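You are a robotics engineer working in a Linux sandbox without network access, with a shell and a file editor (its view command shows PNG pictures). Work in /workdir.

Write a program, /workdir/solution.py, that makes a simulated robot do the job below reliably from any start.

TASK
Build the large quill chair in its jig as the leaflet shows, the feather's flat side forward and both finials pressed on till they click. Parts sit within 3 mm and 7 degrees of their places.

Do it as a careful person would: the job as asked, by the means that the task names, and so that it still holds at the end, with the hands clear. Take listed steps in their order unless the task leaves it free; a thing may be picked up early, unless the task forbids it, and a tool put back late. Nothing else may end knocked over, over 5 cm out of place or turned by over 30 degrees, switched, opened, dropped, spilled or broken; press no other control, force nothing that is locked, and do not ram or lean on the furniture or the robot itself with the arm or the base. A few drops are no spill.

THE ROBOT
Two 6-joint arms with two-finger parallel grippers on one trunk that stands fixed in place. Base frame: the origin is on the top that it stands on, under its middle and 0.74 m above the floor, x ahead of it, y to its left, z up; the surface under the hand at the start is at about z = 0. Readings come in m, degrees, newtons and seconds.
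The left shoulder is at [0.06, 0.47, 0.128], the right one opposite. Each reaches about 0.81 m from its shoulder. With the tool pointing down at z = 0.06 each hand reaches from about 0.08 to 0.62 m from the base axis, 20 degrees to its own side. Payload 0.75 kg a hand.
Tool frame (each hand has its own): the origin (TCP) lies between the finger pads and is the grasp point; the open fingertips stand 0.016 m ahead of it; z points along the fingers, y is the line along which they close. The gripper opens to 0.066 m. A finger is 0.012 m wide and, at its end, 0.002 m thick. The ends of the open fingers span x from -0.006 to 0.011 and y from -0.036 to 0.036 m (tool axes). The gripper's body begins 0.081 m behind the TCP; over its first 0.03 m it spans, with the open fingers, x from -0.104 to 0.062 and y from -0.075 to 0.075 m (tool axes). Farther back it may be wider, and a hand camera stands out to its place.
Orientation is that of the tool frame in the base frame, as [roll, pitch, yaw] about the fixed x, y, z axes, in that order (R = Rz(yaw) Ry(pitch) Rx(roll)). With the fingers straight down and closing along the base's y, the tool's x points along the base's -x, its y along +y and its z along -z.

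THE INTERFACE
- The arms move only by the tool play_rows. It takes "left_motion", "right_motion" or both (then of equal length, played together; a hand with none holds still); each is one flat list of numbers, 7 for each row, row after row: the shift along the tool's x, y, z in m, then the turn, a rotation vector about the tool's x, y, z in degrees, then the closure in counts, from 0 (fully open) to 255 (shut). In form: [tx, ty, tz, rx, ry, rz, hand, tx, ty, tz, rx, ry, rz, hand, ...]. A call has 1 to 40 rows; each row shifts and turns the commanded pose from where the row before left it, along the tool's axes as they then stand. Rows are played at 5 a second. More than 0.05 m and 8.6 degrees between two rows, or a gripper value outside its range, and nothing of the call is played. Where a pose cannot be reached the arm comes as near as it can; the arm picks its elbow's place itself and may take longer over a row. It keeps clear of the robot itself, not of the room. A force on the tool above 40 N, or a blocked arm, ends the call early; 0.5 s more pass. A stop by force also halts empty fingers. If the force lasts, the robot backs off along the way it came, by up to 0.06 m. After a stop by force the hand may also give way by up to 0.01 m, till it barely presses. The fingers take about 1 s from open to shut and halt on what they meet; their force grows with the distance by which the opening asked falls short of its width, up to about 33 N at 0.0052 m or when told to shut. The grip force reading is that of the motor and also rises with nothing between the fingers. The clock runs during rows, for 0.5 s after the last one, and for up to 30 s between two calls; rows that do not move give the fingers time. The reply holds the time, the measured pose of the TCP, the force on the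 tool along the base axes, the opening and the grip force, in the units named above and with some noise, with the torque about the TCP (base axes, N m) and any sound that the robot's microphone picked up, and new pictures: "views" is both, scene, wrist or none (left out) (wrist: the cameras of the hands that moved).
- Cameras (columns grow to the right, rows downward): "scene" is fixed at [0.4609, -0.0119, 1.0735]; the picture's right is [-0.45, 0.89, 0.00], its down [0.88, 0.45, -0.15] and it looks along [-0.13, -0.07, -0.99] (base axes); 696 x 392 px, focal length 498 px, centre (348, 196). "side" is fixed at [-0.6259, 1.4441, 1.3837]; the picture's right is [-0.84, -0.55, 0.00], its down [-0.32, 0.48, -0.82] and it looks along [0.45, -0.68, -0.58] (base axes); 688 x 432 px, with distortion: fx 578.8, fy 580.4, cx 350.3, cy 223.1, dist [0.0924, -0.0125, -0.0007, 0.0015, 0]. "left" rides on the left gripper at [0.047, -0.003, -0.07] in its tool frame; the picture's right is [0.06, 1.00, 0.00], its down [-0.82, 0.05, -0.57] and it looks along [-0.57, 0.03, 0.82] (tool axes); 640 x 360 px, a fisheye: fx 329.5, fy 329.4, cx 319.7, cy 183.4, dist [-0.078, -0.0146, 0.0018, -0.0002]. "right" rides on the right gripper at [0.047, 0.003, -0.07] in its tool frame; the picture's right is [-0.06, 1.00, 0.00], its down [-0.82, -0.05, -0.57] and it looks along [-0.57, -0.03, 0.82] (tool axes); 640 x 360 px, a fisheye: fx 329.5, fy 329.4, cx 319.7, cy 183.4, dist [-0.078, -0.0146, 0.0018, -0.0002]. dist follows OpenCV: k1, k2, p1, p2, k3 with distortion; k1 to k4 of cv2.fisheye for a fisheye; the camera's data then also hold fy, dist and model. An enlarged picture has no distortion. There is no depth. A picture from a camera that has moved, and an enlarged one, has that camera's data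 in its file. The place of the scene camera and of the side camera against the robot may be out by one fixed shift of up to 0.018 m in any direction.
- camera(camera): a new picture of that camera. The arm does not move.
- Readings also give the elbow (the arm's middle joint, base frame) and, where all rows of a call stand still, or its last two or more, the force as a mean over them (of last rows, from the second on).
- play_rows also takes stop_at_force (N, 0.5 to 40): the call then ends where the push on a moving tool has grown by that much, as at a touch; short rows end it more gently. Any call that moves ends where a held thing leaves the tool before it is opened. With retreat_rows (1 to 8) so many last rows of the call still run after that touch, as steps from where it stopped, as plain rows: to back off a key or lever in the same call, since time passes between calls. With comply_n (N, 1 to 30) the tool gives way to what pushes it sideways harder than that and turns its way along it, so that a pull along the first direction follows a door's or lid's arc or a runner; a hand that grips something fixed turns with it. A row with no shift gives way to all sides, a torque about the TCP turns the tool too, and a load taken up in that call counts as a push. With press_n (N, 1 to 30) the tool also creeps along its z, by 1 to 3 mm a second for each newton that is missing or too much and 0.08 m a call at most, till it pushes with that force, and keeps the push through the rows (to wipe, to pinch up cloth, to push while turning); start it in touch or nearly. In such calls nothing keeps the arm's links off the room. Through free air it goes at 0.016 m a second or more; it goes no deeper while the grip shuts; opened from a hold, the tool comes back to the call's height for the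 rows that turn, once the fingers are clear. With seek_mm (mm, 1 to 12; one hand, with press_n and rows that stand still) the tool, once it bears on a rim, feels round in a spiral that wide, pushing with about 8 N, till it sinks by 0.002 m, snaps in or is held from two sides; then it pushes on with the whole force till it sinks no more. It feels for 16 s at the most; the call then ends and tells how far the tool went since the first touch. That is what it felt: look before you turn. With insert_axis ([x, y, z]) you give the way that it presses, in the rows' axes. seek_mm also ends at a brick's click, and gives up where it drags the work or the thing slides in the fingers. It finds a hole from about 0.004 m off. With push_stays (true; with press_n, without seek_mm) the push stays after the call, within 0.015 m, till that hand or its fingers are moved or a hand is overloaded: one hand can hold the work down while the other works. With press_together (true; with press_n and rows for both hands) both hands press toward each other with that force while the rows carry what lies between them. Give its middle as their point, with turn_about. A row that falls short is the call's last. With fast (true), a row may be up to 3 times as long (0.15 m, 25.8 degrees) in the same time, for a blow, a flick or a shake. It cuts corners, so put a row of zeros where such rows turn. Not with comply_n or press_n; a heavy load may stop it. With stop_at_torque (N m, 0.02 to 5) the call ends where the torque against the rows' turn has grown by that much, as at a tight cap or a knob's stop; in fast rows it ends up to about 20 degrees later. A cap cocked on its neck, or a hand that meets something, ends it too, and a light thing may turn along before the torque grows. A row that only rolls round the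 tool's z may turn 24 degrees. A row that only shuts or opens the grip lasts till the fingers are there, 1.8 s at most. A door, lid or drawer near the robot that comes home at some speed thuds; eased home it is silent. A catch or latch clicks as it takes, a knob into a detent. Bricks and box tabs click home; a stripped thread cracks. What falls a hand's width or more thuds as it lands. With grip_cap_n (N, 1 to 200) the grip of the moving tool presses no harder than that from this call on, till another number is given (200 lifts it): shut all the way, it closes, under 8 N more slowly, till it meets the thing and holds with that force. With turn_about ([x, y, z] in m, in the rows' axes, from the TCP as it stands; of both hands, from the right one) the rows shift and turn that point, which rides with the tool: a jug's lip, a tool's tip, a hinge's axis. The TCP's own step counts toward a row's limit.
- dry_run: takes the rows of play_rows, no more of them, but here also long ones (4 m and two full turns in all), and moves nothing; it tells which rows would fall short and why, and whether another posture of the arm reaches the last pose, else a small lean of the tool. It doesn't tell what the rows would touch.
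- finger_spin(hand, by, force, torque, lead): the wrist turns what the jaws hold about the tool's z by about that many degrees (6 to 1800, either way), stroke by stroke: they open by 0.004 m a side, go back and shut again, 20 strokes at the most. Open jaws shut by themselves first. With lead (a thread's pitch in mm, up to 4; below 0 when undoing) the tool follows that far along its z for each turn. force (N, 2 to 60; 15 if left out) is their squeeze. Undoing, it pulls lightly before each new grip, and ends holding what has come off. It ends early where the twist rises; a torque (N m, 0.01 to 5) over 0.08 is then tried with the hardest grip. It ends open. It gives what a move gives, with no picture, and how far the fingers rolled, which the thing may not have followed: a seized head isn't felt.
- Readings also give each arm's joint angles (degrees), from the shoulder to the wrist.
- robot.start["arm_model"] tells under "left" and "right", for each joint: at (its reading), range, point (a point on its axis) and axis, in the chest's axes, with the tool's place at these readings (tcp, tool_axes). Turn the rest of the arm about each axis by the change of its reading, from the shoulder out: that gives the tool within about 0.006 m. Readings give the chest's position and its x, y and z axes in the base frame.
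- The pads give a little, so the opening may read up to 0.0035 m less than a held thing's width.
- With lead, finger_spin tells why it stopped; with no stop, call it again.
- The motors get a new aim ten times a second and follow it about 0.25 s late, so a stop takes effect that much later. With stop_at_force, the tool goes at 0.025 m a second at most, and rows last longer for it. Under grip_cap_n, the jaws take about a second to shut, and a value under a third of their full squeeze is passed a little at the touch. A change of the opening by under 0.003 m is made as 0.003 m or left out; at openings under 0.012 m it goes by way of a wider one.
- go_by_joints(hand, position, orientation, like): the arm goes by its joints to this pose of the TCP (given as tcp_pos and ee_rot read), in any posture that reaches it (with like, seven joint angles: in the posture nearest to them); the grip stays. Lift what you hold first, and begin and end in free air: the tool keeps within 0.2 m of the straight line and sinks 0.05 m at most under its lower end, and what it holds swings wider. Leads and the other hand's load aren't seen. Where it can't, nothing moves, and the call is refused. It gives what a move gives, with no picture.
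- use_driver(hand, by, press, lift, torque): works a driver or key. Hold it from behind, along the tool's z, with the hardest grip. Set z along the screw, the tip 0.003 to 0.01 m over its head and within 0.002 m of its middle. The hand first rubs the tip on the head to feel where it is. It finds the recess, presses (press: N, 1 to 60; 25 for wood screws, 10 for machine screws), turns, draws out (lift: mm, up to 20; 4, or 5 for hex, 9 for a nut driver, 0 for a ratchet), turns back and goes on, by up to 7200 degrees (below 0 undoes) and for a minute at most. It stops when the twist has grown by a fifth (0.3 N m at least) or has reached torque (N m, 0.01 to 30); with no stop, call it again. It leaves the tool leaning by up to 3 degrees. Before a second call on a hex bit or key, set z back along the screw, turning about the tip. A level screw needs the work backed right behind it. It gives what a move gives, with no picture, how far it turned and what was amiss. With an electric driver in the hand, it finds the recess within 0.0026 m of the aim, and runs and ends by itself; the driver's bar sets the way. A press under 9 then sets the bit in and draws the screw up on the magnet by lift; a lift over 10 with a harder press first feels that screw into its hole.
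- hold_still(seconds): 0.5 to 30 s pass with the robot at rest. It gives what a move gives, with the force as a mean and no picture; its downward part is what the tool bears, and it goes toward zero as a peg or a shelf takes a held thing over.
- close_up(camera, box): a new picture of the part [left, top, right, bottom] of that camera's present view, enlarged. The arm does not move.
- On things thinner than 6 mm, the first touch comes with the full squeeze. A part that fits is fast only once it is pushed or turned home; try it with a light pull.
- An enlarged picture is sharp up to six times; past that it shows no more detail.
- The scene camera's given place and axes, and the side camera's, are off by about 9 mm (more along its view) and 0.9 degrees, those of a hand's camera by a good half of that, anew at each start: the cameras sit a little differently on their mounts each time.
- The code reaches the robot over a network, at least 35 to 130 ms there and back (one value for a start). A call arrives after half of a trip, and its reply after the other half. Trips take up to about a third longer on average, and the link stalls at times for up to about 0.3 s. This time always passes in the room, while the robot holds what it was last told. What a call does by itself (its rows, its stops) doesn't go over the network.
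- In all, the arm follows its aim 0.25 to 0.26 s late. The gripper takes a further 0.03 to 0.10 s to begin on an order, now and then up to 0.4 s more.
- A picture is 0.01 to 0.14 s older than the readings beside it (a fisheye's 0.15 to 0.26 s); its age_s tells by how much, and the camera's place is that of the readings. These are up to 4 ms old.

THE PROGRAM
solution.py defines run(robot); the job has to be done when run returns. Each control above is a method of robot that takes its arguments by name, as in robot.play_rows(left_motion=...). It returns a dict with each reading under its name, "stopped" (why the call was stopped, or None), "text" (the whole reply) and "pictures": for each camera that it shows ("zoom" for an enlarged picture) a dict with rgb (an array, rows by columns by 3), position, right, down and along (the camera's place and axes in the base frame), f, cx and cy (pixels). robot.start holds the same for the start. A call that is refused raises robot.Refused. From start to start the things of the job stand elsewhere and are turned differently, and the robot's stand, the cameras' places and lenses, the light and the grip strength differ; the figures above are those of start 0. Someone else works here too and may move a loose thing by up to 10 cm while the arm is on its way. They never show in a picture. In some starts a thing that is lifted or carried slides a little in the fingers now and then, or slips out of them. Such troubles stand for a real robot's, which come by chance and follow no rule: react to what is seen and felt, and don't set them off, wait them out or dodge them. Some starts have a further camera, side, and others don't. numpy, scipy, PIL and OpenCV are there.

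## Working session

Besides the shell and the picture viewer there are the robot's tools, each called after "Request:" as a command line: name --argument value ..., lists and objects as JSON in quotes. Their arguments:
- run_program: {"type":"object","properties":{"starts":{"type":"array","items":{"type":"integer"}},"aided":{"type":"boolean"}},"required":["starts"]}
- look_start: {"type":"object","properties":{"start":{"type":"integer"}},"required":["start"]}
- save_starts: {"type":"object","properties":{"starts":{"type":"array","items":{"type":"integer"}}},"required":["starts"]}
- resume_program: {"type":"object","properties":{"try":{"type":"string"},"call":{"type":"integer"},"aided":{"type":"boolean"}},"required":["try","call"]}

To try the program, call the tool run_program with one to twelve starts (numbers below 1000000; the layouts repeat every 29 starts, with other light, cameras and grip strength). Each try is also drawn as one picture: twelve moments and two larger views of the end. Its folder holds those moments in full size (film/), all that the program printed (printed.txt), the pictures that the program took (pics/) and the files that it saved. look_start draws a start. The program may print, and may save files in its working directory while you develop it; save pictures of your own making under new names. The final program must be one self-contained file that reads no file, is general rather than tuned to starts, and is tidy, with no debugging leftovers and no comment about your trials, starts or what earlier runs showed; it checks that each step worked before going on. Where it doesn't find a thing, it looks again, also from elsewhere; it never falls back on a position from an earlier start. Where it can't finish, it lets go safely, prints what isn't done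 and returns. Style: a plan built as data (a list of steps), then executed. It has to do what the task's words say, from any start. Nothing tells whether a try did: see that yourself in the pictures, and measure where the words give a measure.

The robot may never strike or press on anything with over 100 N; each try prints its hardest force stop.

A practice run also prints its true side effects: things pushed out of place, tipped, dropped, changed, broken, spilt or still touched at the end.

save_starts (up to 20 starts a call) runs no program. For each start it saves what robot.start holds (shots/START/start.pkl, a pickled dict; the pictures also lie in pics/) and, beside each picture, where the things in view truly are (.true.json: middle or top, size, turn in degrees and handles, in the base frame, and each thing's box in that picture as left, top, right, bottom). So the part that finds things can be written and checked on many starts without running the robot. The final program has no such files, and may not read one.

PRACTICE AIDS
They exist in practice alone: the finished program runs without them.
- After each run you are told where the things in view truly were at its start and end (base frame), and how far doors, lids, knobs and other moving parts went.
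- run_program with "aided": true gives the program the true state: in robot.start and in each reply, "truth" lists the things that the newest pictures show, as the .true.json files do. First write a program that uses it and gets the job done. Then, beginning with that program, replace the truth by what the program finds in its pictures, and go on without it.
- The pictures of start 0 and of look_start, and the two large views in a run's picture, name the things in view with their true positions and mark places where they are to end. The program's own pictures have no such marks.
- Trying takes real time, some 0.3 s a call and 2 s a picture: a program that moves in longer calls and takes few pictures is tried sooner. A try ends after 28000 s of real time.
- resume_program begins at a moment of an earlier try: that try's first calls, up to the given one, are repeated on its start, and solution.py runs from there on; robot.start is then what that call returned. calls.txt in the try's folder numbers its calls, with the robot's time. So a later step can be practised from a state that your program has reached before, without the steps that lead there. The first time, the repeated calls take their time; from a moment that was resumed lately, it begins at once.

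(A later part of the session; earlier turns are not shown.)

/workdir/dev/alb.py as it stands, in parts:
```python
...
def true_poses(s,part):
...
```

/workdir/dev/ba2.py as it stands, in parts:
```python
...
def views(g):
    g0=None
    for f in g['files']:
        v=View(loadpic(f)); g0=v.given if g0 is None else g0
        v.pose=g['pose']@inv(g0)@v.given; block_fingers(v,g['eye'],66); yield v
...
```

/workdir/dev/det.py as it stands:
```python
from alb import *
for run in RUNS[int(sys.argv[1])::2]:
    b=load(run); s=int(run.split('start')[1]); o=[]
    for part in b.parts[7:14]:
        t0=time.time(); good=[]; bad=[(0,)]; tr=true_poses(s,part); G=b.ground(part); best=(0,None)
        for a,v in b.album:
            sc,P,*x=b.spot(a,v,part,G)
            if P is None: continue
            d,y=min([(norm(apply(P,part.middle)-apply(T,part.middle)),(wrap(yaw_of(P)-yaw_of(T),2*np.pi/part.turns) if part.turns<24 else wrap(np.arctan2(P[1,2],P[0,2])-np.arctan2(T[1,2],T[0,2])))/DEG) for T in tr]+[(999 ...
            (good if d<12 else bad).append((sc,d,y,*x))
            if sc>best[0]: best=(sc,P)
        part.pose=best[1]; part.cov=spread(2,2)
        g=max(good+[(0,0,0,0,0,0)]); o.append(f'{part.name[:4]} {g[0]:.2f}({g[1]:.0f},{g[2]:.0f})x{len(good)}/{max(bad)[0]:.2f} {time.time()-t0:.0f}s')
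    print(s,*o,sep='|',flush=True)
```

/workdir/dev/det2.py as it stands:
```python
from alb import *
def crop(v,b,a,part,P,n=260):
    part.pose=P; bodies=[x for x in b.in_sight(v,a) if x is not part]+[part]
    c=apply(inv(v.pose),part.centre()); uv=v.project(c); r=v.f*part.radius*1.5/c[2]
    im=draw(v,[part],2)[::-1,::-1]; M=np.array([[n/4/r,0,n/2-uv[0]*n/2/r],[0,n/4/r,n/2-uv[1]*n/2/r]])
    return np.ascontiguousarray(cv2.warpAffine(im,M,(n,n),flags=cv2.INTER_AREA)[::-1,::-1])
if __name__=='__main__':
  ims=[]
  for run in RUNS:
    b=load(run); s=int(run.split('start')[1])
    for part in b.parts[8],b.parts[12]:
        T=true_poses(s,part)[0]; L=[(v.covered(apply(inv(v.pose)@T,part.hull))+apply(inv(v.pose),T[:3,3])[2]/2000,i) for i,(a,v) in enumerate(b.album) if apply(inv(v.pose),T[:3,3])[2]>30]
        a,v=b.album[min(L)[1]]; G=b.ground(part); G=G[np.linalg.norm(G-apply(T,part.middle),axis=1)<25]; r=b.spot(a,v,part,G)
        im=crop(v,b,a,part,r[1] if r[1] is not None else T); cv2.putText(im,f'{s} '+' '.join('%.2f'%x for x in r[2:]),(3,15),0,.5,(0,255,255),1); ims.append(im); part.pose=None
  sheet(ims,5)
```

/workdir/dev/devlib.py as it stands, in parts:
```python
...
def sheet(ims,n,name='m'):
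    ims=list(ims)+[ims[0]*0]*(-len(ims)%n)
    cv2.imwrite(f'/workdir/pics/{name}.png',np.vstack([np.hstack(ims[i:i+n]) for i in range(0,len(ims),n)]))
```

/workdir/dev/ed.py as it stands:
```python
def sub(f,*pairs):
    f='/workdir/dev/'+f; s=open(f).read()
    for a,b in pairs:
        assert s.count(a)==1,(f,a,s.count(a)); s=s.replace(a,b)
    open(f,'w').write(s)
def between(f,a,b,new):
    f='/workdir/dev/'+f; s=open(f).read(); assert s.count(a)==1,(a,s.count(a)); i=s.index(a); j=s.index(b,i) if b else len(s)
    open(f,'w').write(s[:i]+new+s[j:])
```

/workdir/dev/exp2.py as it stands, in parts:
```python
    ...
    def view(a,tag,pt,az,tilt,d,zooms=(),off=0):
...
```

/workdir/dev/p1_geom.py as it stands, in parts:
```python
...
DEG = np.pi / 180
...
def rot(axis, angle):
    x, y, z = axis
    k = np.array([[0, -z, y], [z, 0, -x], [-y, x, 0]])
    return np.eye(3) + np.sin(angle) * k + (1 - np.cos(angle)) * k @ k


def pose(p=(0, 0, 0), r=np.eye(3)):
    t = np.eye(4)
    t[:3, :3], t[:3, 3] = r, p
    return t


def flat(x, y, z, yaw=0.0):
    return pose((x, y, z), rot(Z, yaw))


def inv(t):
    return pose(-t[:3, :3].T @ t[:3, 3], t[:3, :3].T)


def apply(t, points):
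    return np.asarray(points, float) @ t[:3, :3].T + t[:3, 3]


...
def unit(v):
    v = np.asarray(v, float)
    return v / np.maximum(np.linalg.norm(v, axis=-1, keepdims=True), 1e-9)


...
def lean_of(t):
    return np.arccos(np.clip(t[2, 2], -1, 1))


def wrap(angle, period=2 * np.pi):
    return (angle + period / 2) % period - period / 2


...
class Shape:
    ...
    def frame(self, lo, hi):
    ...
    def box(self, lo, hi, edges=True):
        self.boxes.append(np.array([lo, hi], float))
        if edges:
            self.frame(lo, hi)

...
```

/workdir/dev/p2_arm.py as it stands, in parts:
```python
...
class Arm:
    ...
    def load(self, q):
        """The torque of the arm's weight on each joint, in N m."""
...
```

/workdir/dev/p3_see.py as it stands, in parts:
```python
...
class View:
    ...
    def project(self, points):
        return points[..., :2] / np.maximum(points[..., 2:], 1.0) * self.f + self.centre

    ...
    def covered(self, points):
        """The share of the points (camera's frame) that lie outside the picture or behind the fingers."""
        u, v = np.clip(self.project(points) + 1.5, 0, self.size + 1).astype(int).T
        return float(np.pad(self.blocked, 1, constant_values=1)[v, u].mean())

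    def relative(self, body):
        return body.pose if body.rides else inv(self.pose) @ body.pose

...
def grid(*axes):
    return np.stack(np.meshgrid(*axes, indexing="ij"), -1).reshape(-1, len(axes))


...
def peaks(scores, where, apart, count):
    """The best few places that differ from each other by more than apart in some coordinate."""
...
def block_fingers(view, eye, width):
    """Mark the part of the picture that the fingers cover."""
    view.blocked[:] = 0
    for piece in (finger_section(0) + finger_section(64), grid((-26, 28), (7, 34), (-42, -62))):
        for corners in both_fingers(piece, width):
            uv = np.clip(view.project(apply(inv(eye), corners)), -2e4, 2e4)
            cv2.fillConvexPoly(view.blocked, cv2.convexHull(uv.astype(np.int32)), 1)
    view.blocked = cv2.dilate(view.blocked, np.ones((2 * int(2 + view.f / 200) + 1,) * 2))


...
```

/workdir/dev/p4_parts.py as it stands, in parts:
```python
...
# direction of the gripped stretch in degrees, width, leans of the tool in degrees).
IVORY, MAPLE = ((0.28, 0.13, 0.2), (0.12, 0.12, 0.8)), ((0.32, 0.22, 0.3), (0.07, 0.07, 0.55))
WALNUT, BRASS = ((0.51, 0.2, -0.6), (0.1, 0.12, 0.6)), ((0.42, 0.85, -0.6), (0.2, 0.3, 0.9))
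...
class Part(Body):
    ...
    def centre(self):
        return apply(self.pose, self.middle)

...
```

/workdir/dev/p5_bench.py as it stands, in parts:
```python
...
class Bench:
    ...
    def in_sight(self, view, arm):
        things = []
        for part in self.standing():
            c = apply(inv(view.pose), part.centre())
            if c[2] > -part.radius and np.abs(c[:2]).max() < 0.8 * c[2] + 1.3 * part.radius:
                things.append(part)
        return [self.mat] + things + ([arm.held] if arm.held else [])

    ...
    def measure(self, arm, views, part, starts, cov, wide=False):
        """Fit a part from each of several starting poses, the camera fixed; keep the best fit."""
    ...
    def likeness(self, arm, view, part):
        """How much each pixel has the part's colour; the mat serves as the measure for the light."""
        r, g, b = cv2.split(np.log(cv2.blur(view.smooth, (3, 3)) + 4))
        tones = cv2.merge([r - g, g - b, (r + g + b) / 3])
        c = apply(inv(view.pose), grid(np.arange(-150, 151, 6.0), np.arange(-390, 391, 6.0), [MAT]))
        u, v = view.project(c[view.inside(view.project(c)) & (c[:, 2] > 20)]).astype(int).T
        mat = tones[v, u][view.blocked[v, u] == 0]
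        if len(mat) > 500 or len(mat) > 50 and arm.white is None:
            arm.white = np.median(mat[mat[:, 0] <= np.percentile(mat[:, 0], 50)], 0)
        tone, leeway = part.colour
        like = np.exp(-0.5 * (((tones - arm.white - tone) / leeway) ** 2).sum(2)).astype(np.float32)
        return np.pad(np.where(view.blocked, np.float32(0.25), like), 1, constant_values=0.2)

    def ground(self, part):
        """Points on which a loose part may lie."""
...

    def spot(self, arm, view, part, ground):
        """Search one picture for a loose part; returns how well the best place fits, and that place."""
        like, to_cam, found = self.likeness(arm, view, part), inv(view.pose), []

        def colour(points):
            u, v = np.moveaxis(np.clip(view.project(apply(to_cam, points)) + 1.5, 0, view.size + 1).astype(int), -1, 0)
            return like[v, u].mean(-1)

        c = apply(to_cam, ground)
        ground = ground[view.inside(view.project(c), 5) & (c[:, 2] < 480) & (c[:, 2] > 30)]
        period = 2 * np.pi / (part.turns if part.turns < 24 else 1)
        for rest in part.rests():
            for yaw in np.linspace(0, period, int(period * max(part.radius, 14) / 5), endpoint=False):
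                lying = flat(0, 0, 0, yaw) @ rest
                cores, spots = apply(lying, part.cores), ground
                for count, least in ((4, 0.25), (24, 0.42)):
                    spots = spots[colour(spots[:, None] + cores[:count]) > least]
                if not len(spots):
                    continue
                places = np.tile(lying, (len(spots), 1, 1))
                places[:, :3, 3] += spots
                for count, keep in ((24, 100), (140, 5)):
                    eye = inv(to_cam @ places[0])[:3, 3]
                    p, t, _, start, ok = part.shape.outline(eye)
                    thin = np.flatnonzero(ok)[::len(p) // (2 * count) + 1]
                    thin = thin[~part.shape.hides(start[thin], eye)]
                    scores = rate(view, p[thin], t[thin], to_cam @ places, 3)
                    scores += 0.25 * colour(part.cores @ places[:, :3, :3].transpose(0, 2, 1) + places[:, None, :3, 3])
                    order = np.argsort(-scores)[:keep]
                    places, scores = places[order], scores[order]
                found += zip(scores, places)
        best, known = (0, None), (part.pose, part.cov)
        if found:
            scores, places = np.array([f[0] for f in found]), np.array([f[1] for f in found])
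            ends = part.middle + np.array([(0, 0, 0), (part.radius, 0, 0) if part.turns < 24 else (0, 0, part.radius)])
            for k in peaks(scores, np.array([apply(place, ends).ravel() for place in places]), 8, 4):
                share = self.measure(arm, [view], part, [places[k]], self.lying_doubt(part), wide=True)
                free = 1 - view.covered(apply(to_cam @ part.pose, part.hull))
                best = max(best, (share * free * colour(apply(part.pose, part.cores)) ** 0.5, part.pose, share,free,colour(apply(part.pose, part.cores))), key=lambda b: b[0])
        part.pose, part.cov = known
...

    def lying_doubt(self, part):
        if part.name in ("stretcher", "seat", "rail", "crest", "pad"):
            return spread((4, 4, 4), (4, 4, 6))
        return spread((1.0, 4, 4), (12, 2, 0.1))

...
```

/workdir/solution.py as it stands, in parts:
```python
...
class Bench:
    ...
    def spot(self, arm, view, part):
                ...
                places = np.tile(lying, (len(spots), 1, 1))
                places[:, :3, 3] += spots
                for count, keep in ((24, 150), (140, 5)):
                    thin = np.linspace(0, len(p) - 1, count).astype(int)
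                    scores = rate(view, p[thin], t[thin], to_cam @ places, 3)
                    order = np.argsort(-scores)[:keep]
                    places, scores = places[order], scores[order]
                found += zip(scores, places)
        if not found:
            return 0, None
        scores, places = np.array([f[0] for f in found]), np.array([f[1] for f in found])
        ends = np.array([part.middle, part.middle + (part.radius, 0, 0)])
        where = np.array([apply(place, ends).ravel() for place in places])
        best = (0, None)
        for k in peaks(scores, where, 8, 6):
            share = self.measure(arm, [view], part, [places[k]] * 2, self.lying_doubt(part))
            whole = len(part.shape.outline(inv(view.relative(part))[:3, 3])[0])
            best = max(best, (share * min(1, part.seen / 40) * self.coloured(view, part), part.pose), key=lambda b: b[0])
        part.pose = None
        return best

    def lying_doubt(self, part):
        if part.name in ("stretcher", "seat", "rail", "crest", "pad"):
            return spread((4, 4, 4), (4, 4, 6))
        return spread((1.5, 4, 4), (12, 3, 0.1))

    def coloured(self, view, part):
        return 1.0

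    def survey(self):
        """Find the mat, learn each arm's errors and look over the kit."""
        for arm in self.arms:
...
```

View /workdir/pics/m.png

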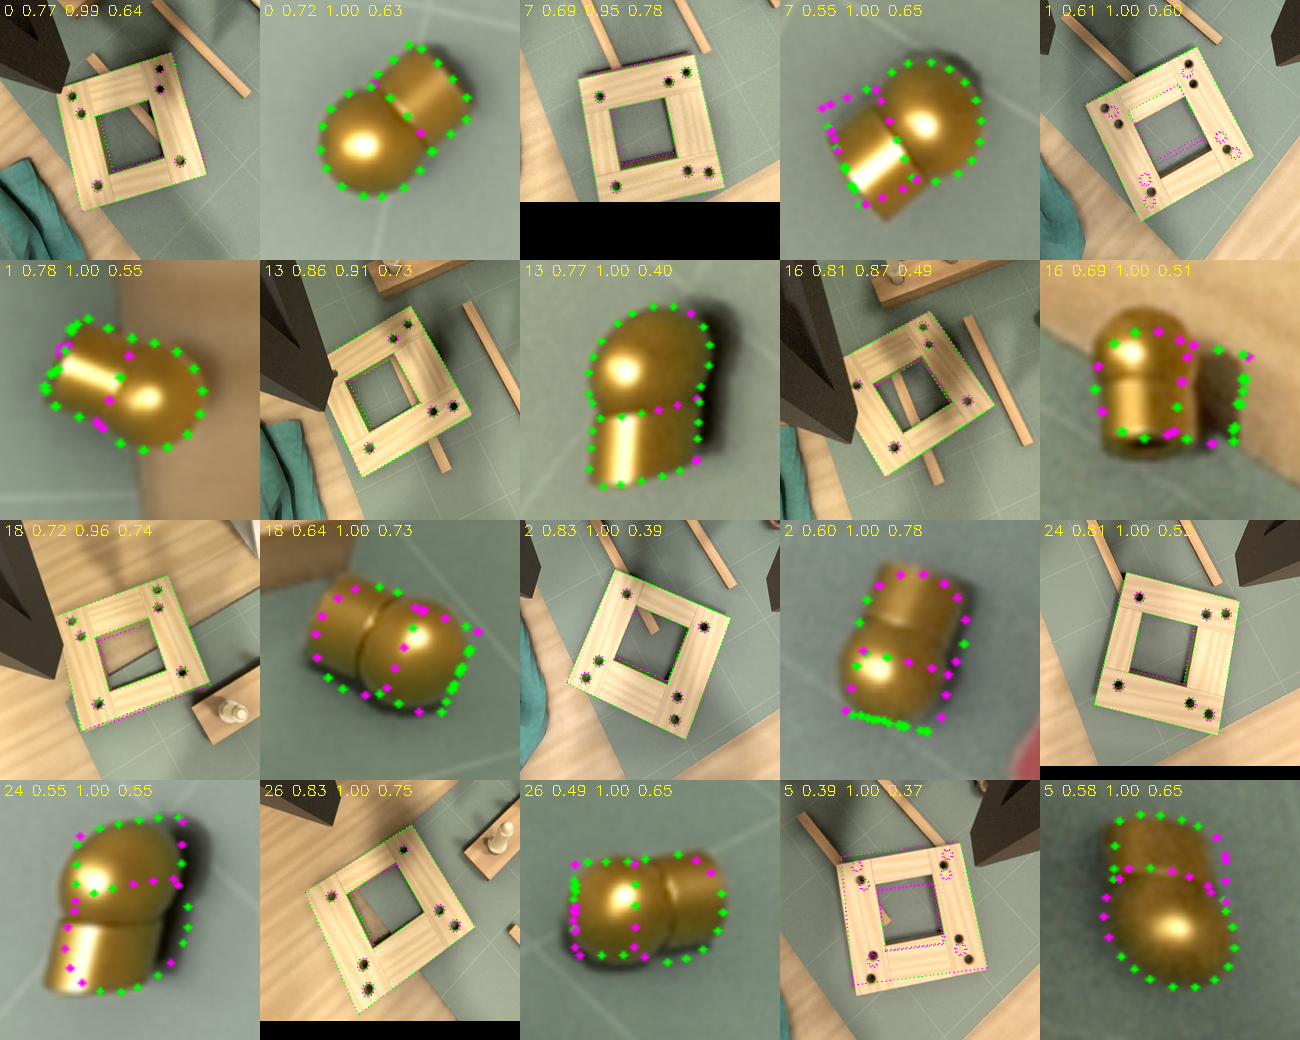

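```bash
cd /workdir/dev; python - <<'E'
from ed import *
sub('p5_bench.py',('''        return np.pad(np.where(view.blocked, np.float32(0.25), like), 1, constant_values=0.2)
''','''        taken = view.blocked.copy()
        solids = [grid(*box.T) for box in self.mat.shape.boxes[1:3]]
        solids += [apply(p.pose, p.hull) for p in self.in_sight(view, arm)[1:] if p is not part and not p.rides]
        for points in solids:
            taken |= view.silhouette(apply(inv(view.pose), points))
        return np.where(taken, np.minimum(like, 0.2), like).astype(np.float32)
'''),
('''            return like[v, u].mean(-1)
''','''            return padded[v, u].mean(-1)
'''),
('''        like, to_cam, found = self.likeness(arm, view, part), inv(view.pose), []
''','''        like, to_cam, found = self.likeness(arm, view, part), inv(view.pose), []
        padded = np.pad(like, 1, constant_values=0.2)
'''))
between('p5_bench.py','        best, known = (0, None), (part.pose, part.cov)','    def lying_doubt','''        if not found:
            return 0, None

        def judge(place):
            share = self.measure(arm, views, part, [place], self.lying_doubt(part), wide=True)
            points = apply(to_cam @ part.pose, part.hull)
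            inner, size = view.silhouette(points), max(1, int(1.5 * view.f / max(points[:, 2].mean(), 30)))
            ring = cv2.dilate(inner, np.ones((6 * size + 1,) * 2)) > cv2.dilate(inner, np.ones((2 * size + 1,) * 2))
            contrast = colour(apply(part.pose, part.cores)) - 0.8 * like[ring].sum() / (ring.sum() + 1)
            return share * (1 - view.covered(points)) * min(1.0, 2 * max(contrast, 0)) ** 0.5, part.pose

        scores, places = np.array([f[0] for f in found]), np.array([f[1] for f in found])
        where, known = places[:, :3, :3] @ part.middle + places[:, :3, 3], (part.pose, part.cov)
        best = max((judge(places[k]) for k in peaks(scores, where, 8, 3)), key=lambda b: b[0])
        if best[0] > 0.2:
            middle, count = pose(apply(best[1], part.middle)), {"seat": 4, "finial": 8}.get(part.name, 1)
            turned = [middle @ flat(0, 0, 0, 2 * np.pi * k / count) @ inv(middle) for k in range(count)]
            level = pose(r=rot(unit(np.cross(best[1][:3, 2], Z)), 0.0))
            best = max([best] + [judge(judge(turn @ best[1])[1]) for turn in turned], key=lambda b: b[0])
        part.pose, part.cov = known
        return best

''')
sub('p5_bench.py',("            level = pose(r=rot(unit(np.cross(best[1][:3, 2], Z)), 0.0))\n",""),
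("    def spot(self, arm, view, part, ground):\n        \"\"\"Search one picture for a loose part; returns how well the best place fits, and that place.\"\"\"\n","    def spot(self, arm, views, part, ground):\n        \"\"\"Search the pictures of one look for a loose part; returns how well the best place fits, and that place.\"\"\"\n        view = views[0]\n"))
sub('p3_see.py',('    def relative(self, body):','''    def silhouette(self, points):
        """A mask of the convex outline of points in the camera's frame."""
        mask, uv = np.zeros_like(self.blocked), np.clip(self.project(points[points[:, 2] > 10]), -2e4, 2e4)
        return cv2.fillConvexPoly(mask, cv2.convexHull(uv.astype(np.int32)), 1) if len(uv) > 2 else mask

    def relative(self, body):'''),
('''            uv = np.clip(view.project(apply(inv(eye), corners)), -2e4, 2e4)
            cv2.fillConvexPoly(view.blocked, cv2.convexHull(uv.astype(np.int32)), 1)
''','''            uv = np.clip(view.project(apply(inv(eye), corners)), -2e4, 2e4)
            cv2.fillConvexPoly(view.blocked, cv2.convexHull(uv.astype(np.int32)), 1)
'''))
sub('det.py',('b.spot(a,v,part,G)','b.spot(a,[v],part,G)'),("wrap(np.arctan2(P[1,2],P[0,2])-np.arctan2(T[1,2],T[0,2]))","wrap(np.arctan2(P[1,2],P[0,2])-np.arctan2(T[1,2],T[0,2]))"),("(sc,d,y,*x)","(sc,d,y,*apply(P,part.middle))"),("{max(bad)[0]:.2f}","{max(bad)[0]:.2f}{np.array(max(bad)[3:5]).astype(int) if max(bad)[0]>g[0]-.15 else str()}"))
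sub('det2.py',('b.spot(a,v,part,G)','b.spot(a,[v],part,G)'))
E
export OMP_NUM_THREADS=1 OPENBLAS_NUM_THREADS=1; python det.py 0 & python det.py 1; wait
```

```text
0|stre 0.83(0,0)x5/0.35 7s|seat 0.76(0,1)x1/0.45 12s|pad 0.96(4,1)x4/0.00 1s|rail 0.91(1,0)x4/0.58 5s|cres 0.89(0,-0)x3/0.76[ -30 -197] 2s|fini 0.79(1,-115)x3/0.43 2s|fini 0.73(1,-110)x3/0.43 2s
7|stre 0.85(1,0)x3/0.70[ -9 183] 8s|seat 0.66(1,0)x1/0.51[ 223 -277] 12s|pad 0.97(4,-0)x2/0.33 2s|rail 0.91(1,0)x5/0.60 5s|cres 0.88(0,1)x6/0.00 2s|fini 0.77(1,-113)x4/0.00 3s|fini 0.68(4,116)x4/0.00 3s
1|stre 0.84(0,0)x4/0.37 8s|seat 0.66(1,-0)x1/0.53[ 243 -270] 15s|pad 0.96(4,0)x3/0.00 1s|rail 0.92(1,0)x4/0.54 5s|cres 0.84(0,0)x3/0.52 2s|fini 0.78(1,169)x3/0.39 2s|fini 0.65(3,-116)x3/0.39 2s
13|stre 0.90(0,0)x4/0.60 8s|seat 0.79(1,0)x1/0.45 16s|pad 0.84(4,0)x1/0.00 1s|rail 0.82(1,0)x4/0.72[  22 -184] 5s|cres 0.83(0,-0)x6/0.00 2s|fini 0.70(1,-111)x3/0.73[ 159 -265] 2s|fini 0.70(1,-111)x4/0.00 2s
16|stre 0.86(1,0)x4/0.71[-10 183] 7s|seat 0.71(1,-0)x3/0.45 13s|pad 0.97(3,-0)x3/0.00 1s|rail 0.90(1,0)x5/0.70 6s|cres 0.87(0,-0)x2/0.76[ -29 -197] 2s|fini 0.69(6,-99)x3/0.58[ 164 -264] 3s|fini 0.63(1,93)x2/0.53[ 167 -280] 2s
18|stre 0.90(0,0)x5/0.31 8s|seat 0.70(1,-0)x1/0.48 14s|pad 0.97(5,0)x2/0.54 1s|rail 0.93(1,0)x3/0.70 6s|cres 0.86(2,-0)x6/0.00 3s|fini 0.76(1,-111)x4/0.00 3s|fini 0.66(2,103)x4/0.00 3s
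2|stre 0.89(1,0)x4/0.57 9s|seat 0.69(1,-0)x1/0.44 13s|pad 0.97(5,0)x2/0.36 2s|rail 0.91(1,0)x6/0.76[  22 -189] 6s|cres 0.90(1,-0)x6/0.30 3s|fini 0.81(0,-88)x3/0.00 2s|fini 0.69(2,108)x3/0.00 2s
24|stre 0.89(1,0)x4/0.34 9s|seat 0.79(1,0)x1/0.52 14s|pad 0.98(3,0)x1/0.00 1s|rail 0.91(1,0)x5/0.70 6s|cres 0.86(0,0)x6/0.29 2s|fini 0.76(4,-101)x5/0.00 3s|fini 0.66(3,-114)x4/0.00 3s
26|stre 0.86(0,0)x4/0.65 8s|seat 0.74(0,0)x1/0.55 14s|pad 0.87(5,0)x3/0.00 1s|rail 0.80(0,-0)x2/0.69[  21 -181] 5s|cres 0.85(0,0)x4/0.58 2s|fini 0.71(0,-113)x5/0.27 3s|fini 0.65(0,-105)x5/0.27 3s
5|stre 0.86(0,0)x5/0.28 9s|seat 0.00(0,0)x0/0.39[-54 249] 14s|pad 0.96(4,-0)x1/0.18 1s|rail 0.89(1,0)x4/0.49 5s|cres 0.83(2,-1)x6/0.00 2s|fini 0.63(1,-117)x4/0.00 2s|fini 0.59(3,-109)x4/0.00 2s
```

```bash
cd /workdir/dev; cat > det3.py <<'E'
from det2 import *
b=load('013_start5'); part=b.parts[8]; T=true_poses(5,part)[0]; ims=[]; m=b.measure
a,v=b.album[1]
def meas(*x,**k):
    r=m(*x,**k); P=part.pose; im=crop(v,b,a,part,P,220); cv2.putText(im,'%.2f %.0f %.0f'%(r,lean_of(P)/DEG,part.centre()[2]),(3,15),0,.5,(0,255,255),1); ims.append(im); return r
b.measure=meas; print(b.spot(a,[v],part,b.ground(part))[0]); L=b.likeness(a,v,part); ims.append(cv2.resize(cv2.merge([(L*255).astype('u1')]*3),(220,220))[::-1,::-1]); sheet(ims,4)
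E
python det3.py
```

```text
0.24111951767309595
```

View /workdir/pics/m.png

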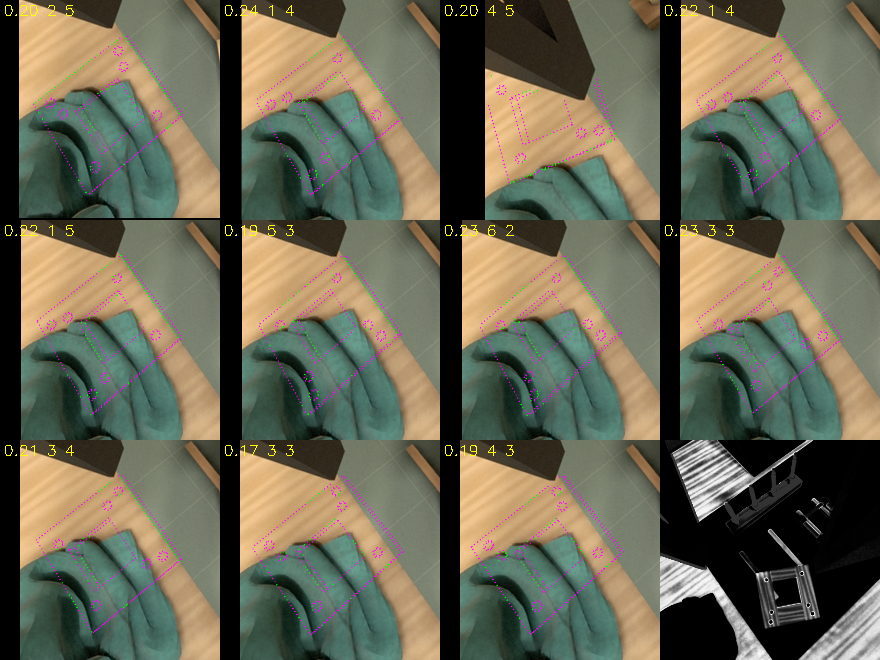

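```bash
cd /workdir/dev; python - <<'E'
from ed import *
sub('p4_parts.py',("((0.32, 0.22, 0.3), (0.07, 0.07, 0.55))","((0.29, 0.19, 0.35), (0.1, 0.1, 0.6))"))
sub('p5_bench.py',("for count, least in ((4, 0.25), (24, 0.42)):","for count, least in ((4, 0.2), (24, 0.35)):"),("scores += 0.25 * colour(","scores += 0.15 * colour("))
sub('det.py',("b.parts[7:14]","[b.parts[int(k)] for k in sys.argv[2:]] or b.parts[7:14]"))
E
export OMP_NUM_THREADS=1 OPENBLAS_NUM_THREADS=1; python det.py 0 8 10 & python det.py 1 8 10; wait
```

```text
0|seat 0.76(0,1)x2/0.62[-13 179] 16s|rail 0.87(1,0)x5/0.59 5s
7|seat 0.66(1,0)x1/0.46 16s|rail 0.86(1,0)x5/0.62 5s
1|seat 0.78(1,-0)x1/0.54 16s|rail 0.87(1,0)x7/0.55 6s
13|seat 0.79(1,0)x1/0.60 17s|rail 0.88(1,0)x6/0.72 6s
16|seat 0.71(1,-0)x3/0.51 15s|rail 0.80(1,0)x4/0.70[  22 -184] 5s
18|seat 0.70(1,-0)x2/0.63[182 347] 15s|rail 0.83(1,-0)x3/0.70[  21 -181] 5s
2|seat 0.83(1,-0)x1/0.62 17s|rail 0.91(1,0)x6/0.76[  22 -189] 6s
24|seat 0.81(1,0)x1/0.56 16s|rail 0.91(1,0)x7/0.59 6s
26|seat 0.83(0,0)x1/0.55 17s|rail 0.80(0,-0)x4/0.69[  21 -181] 6s
5|seat 0.78(1,0)x1/0.63 17s|rail 0.85(1,0)x5/0.54 6s
```

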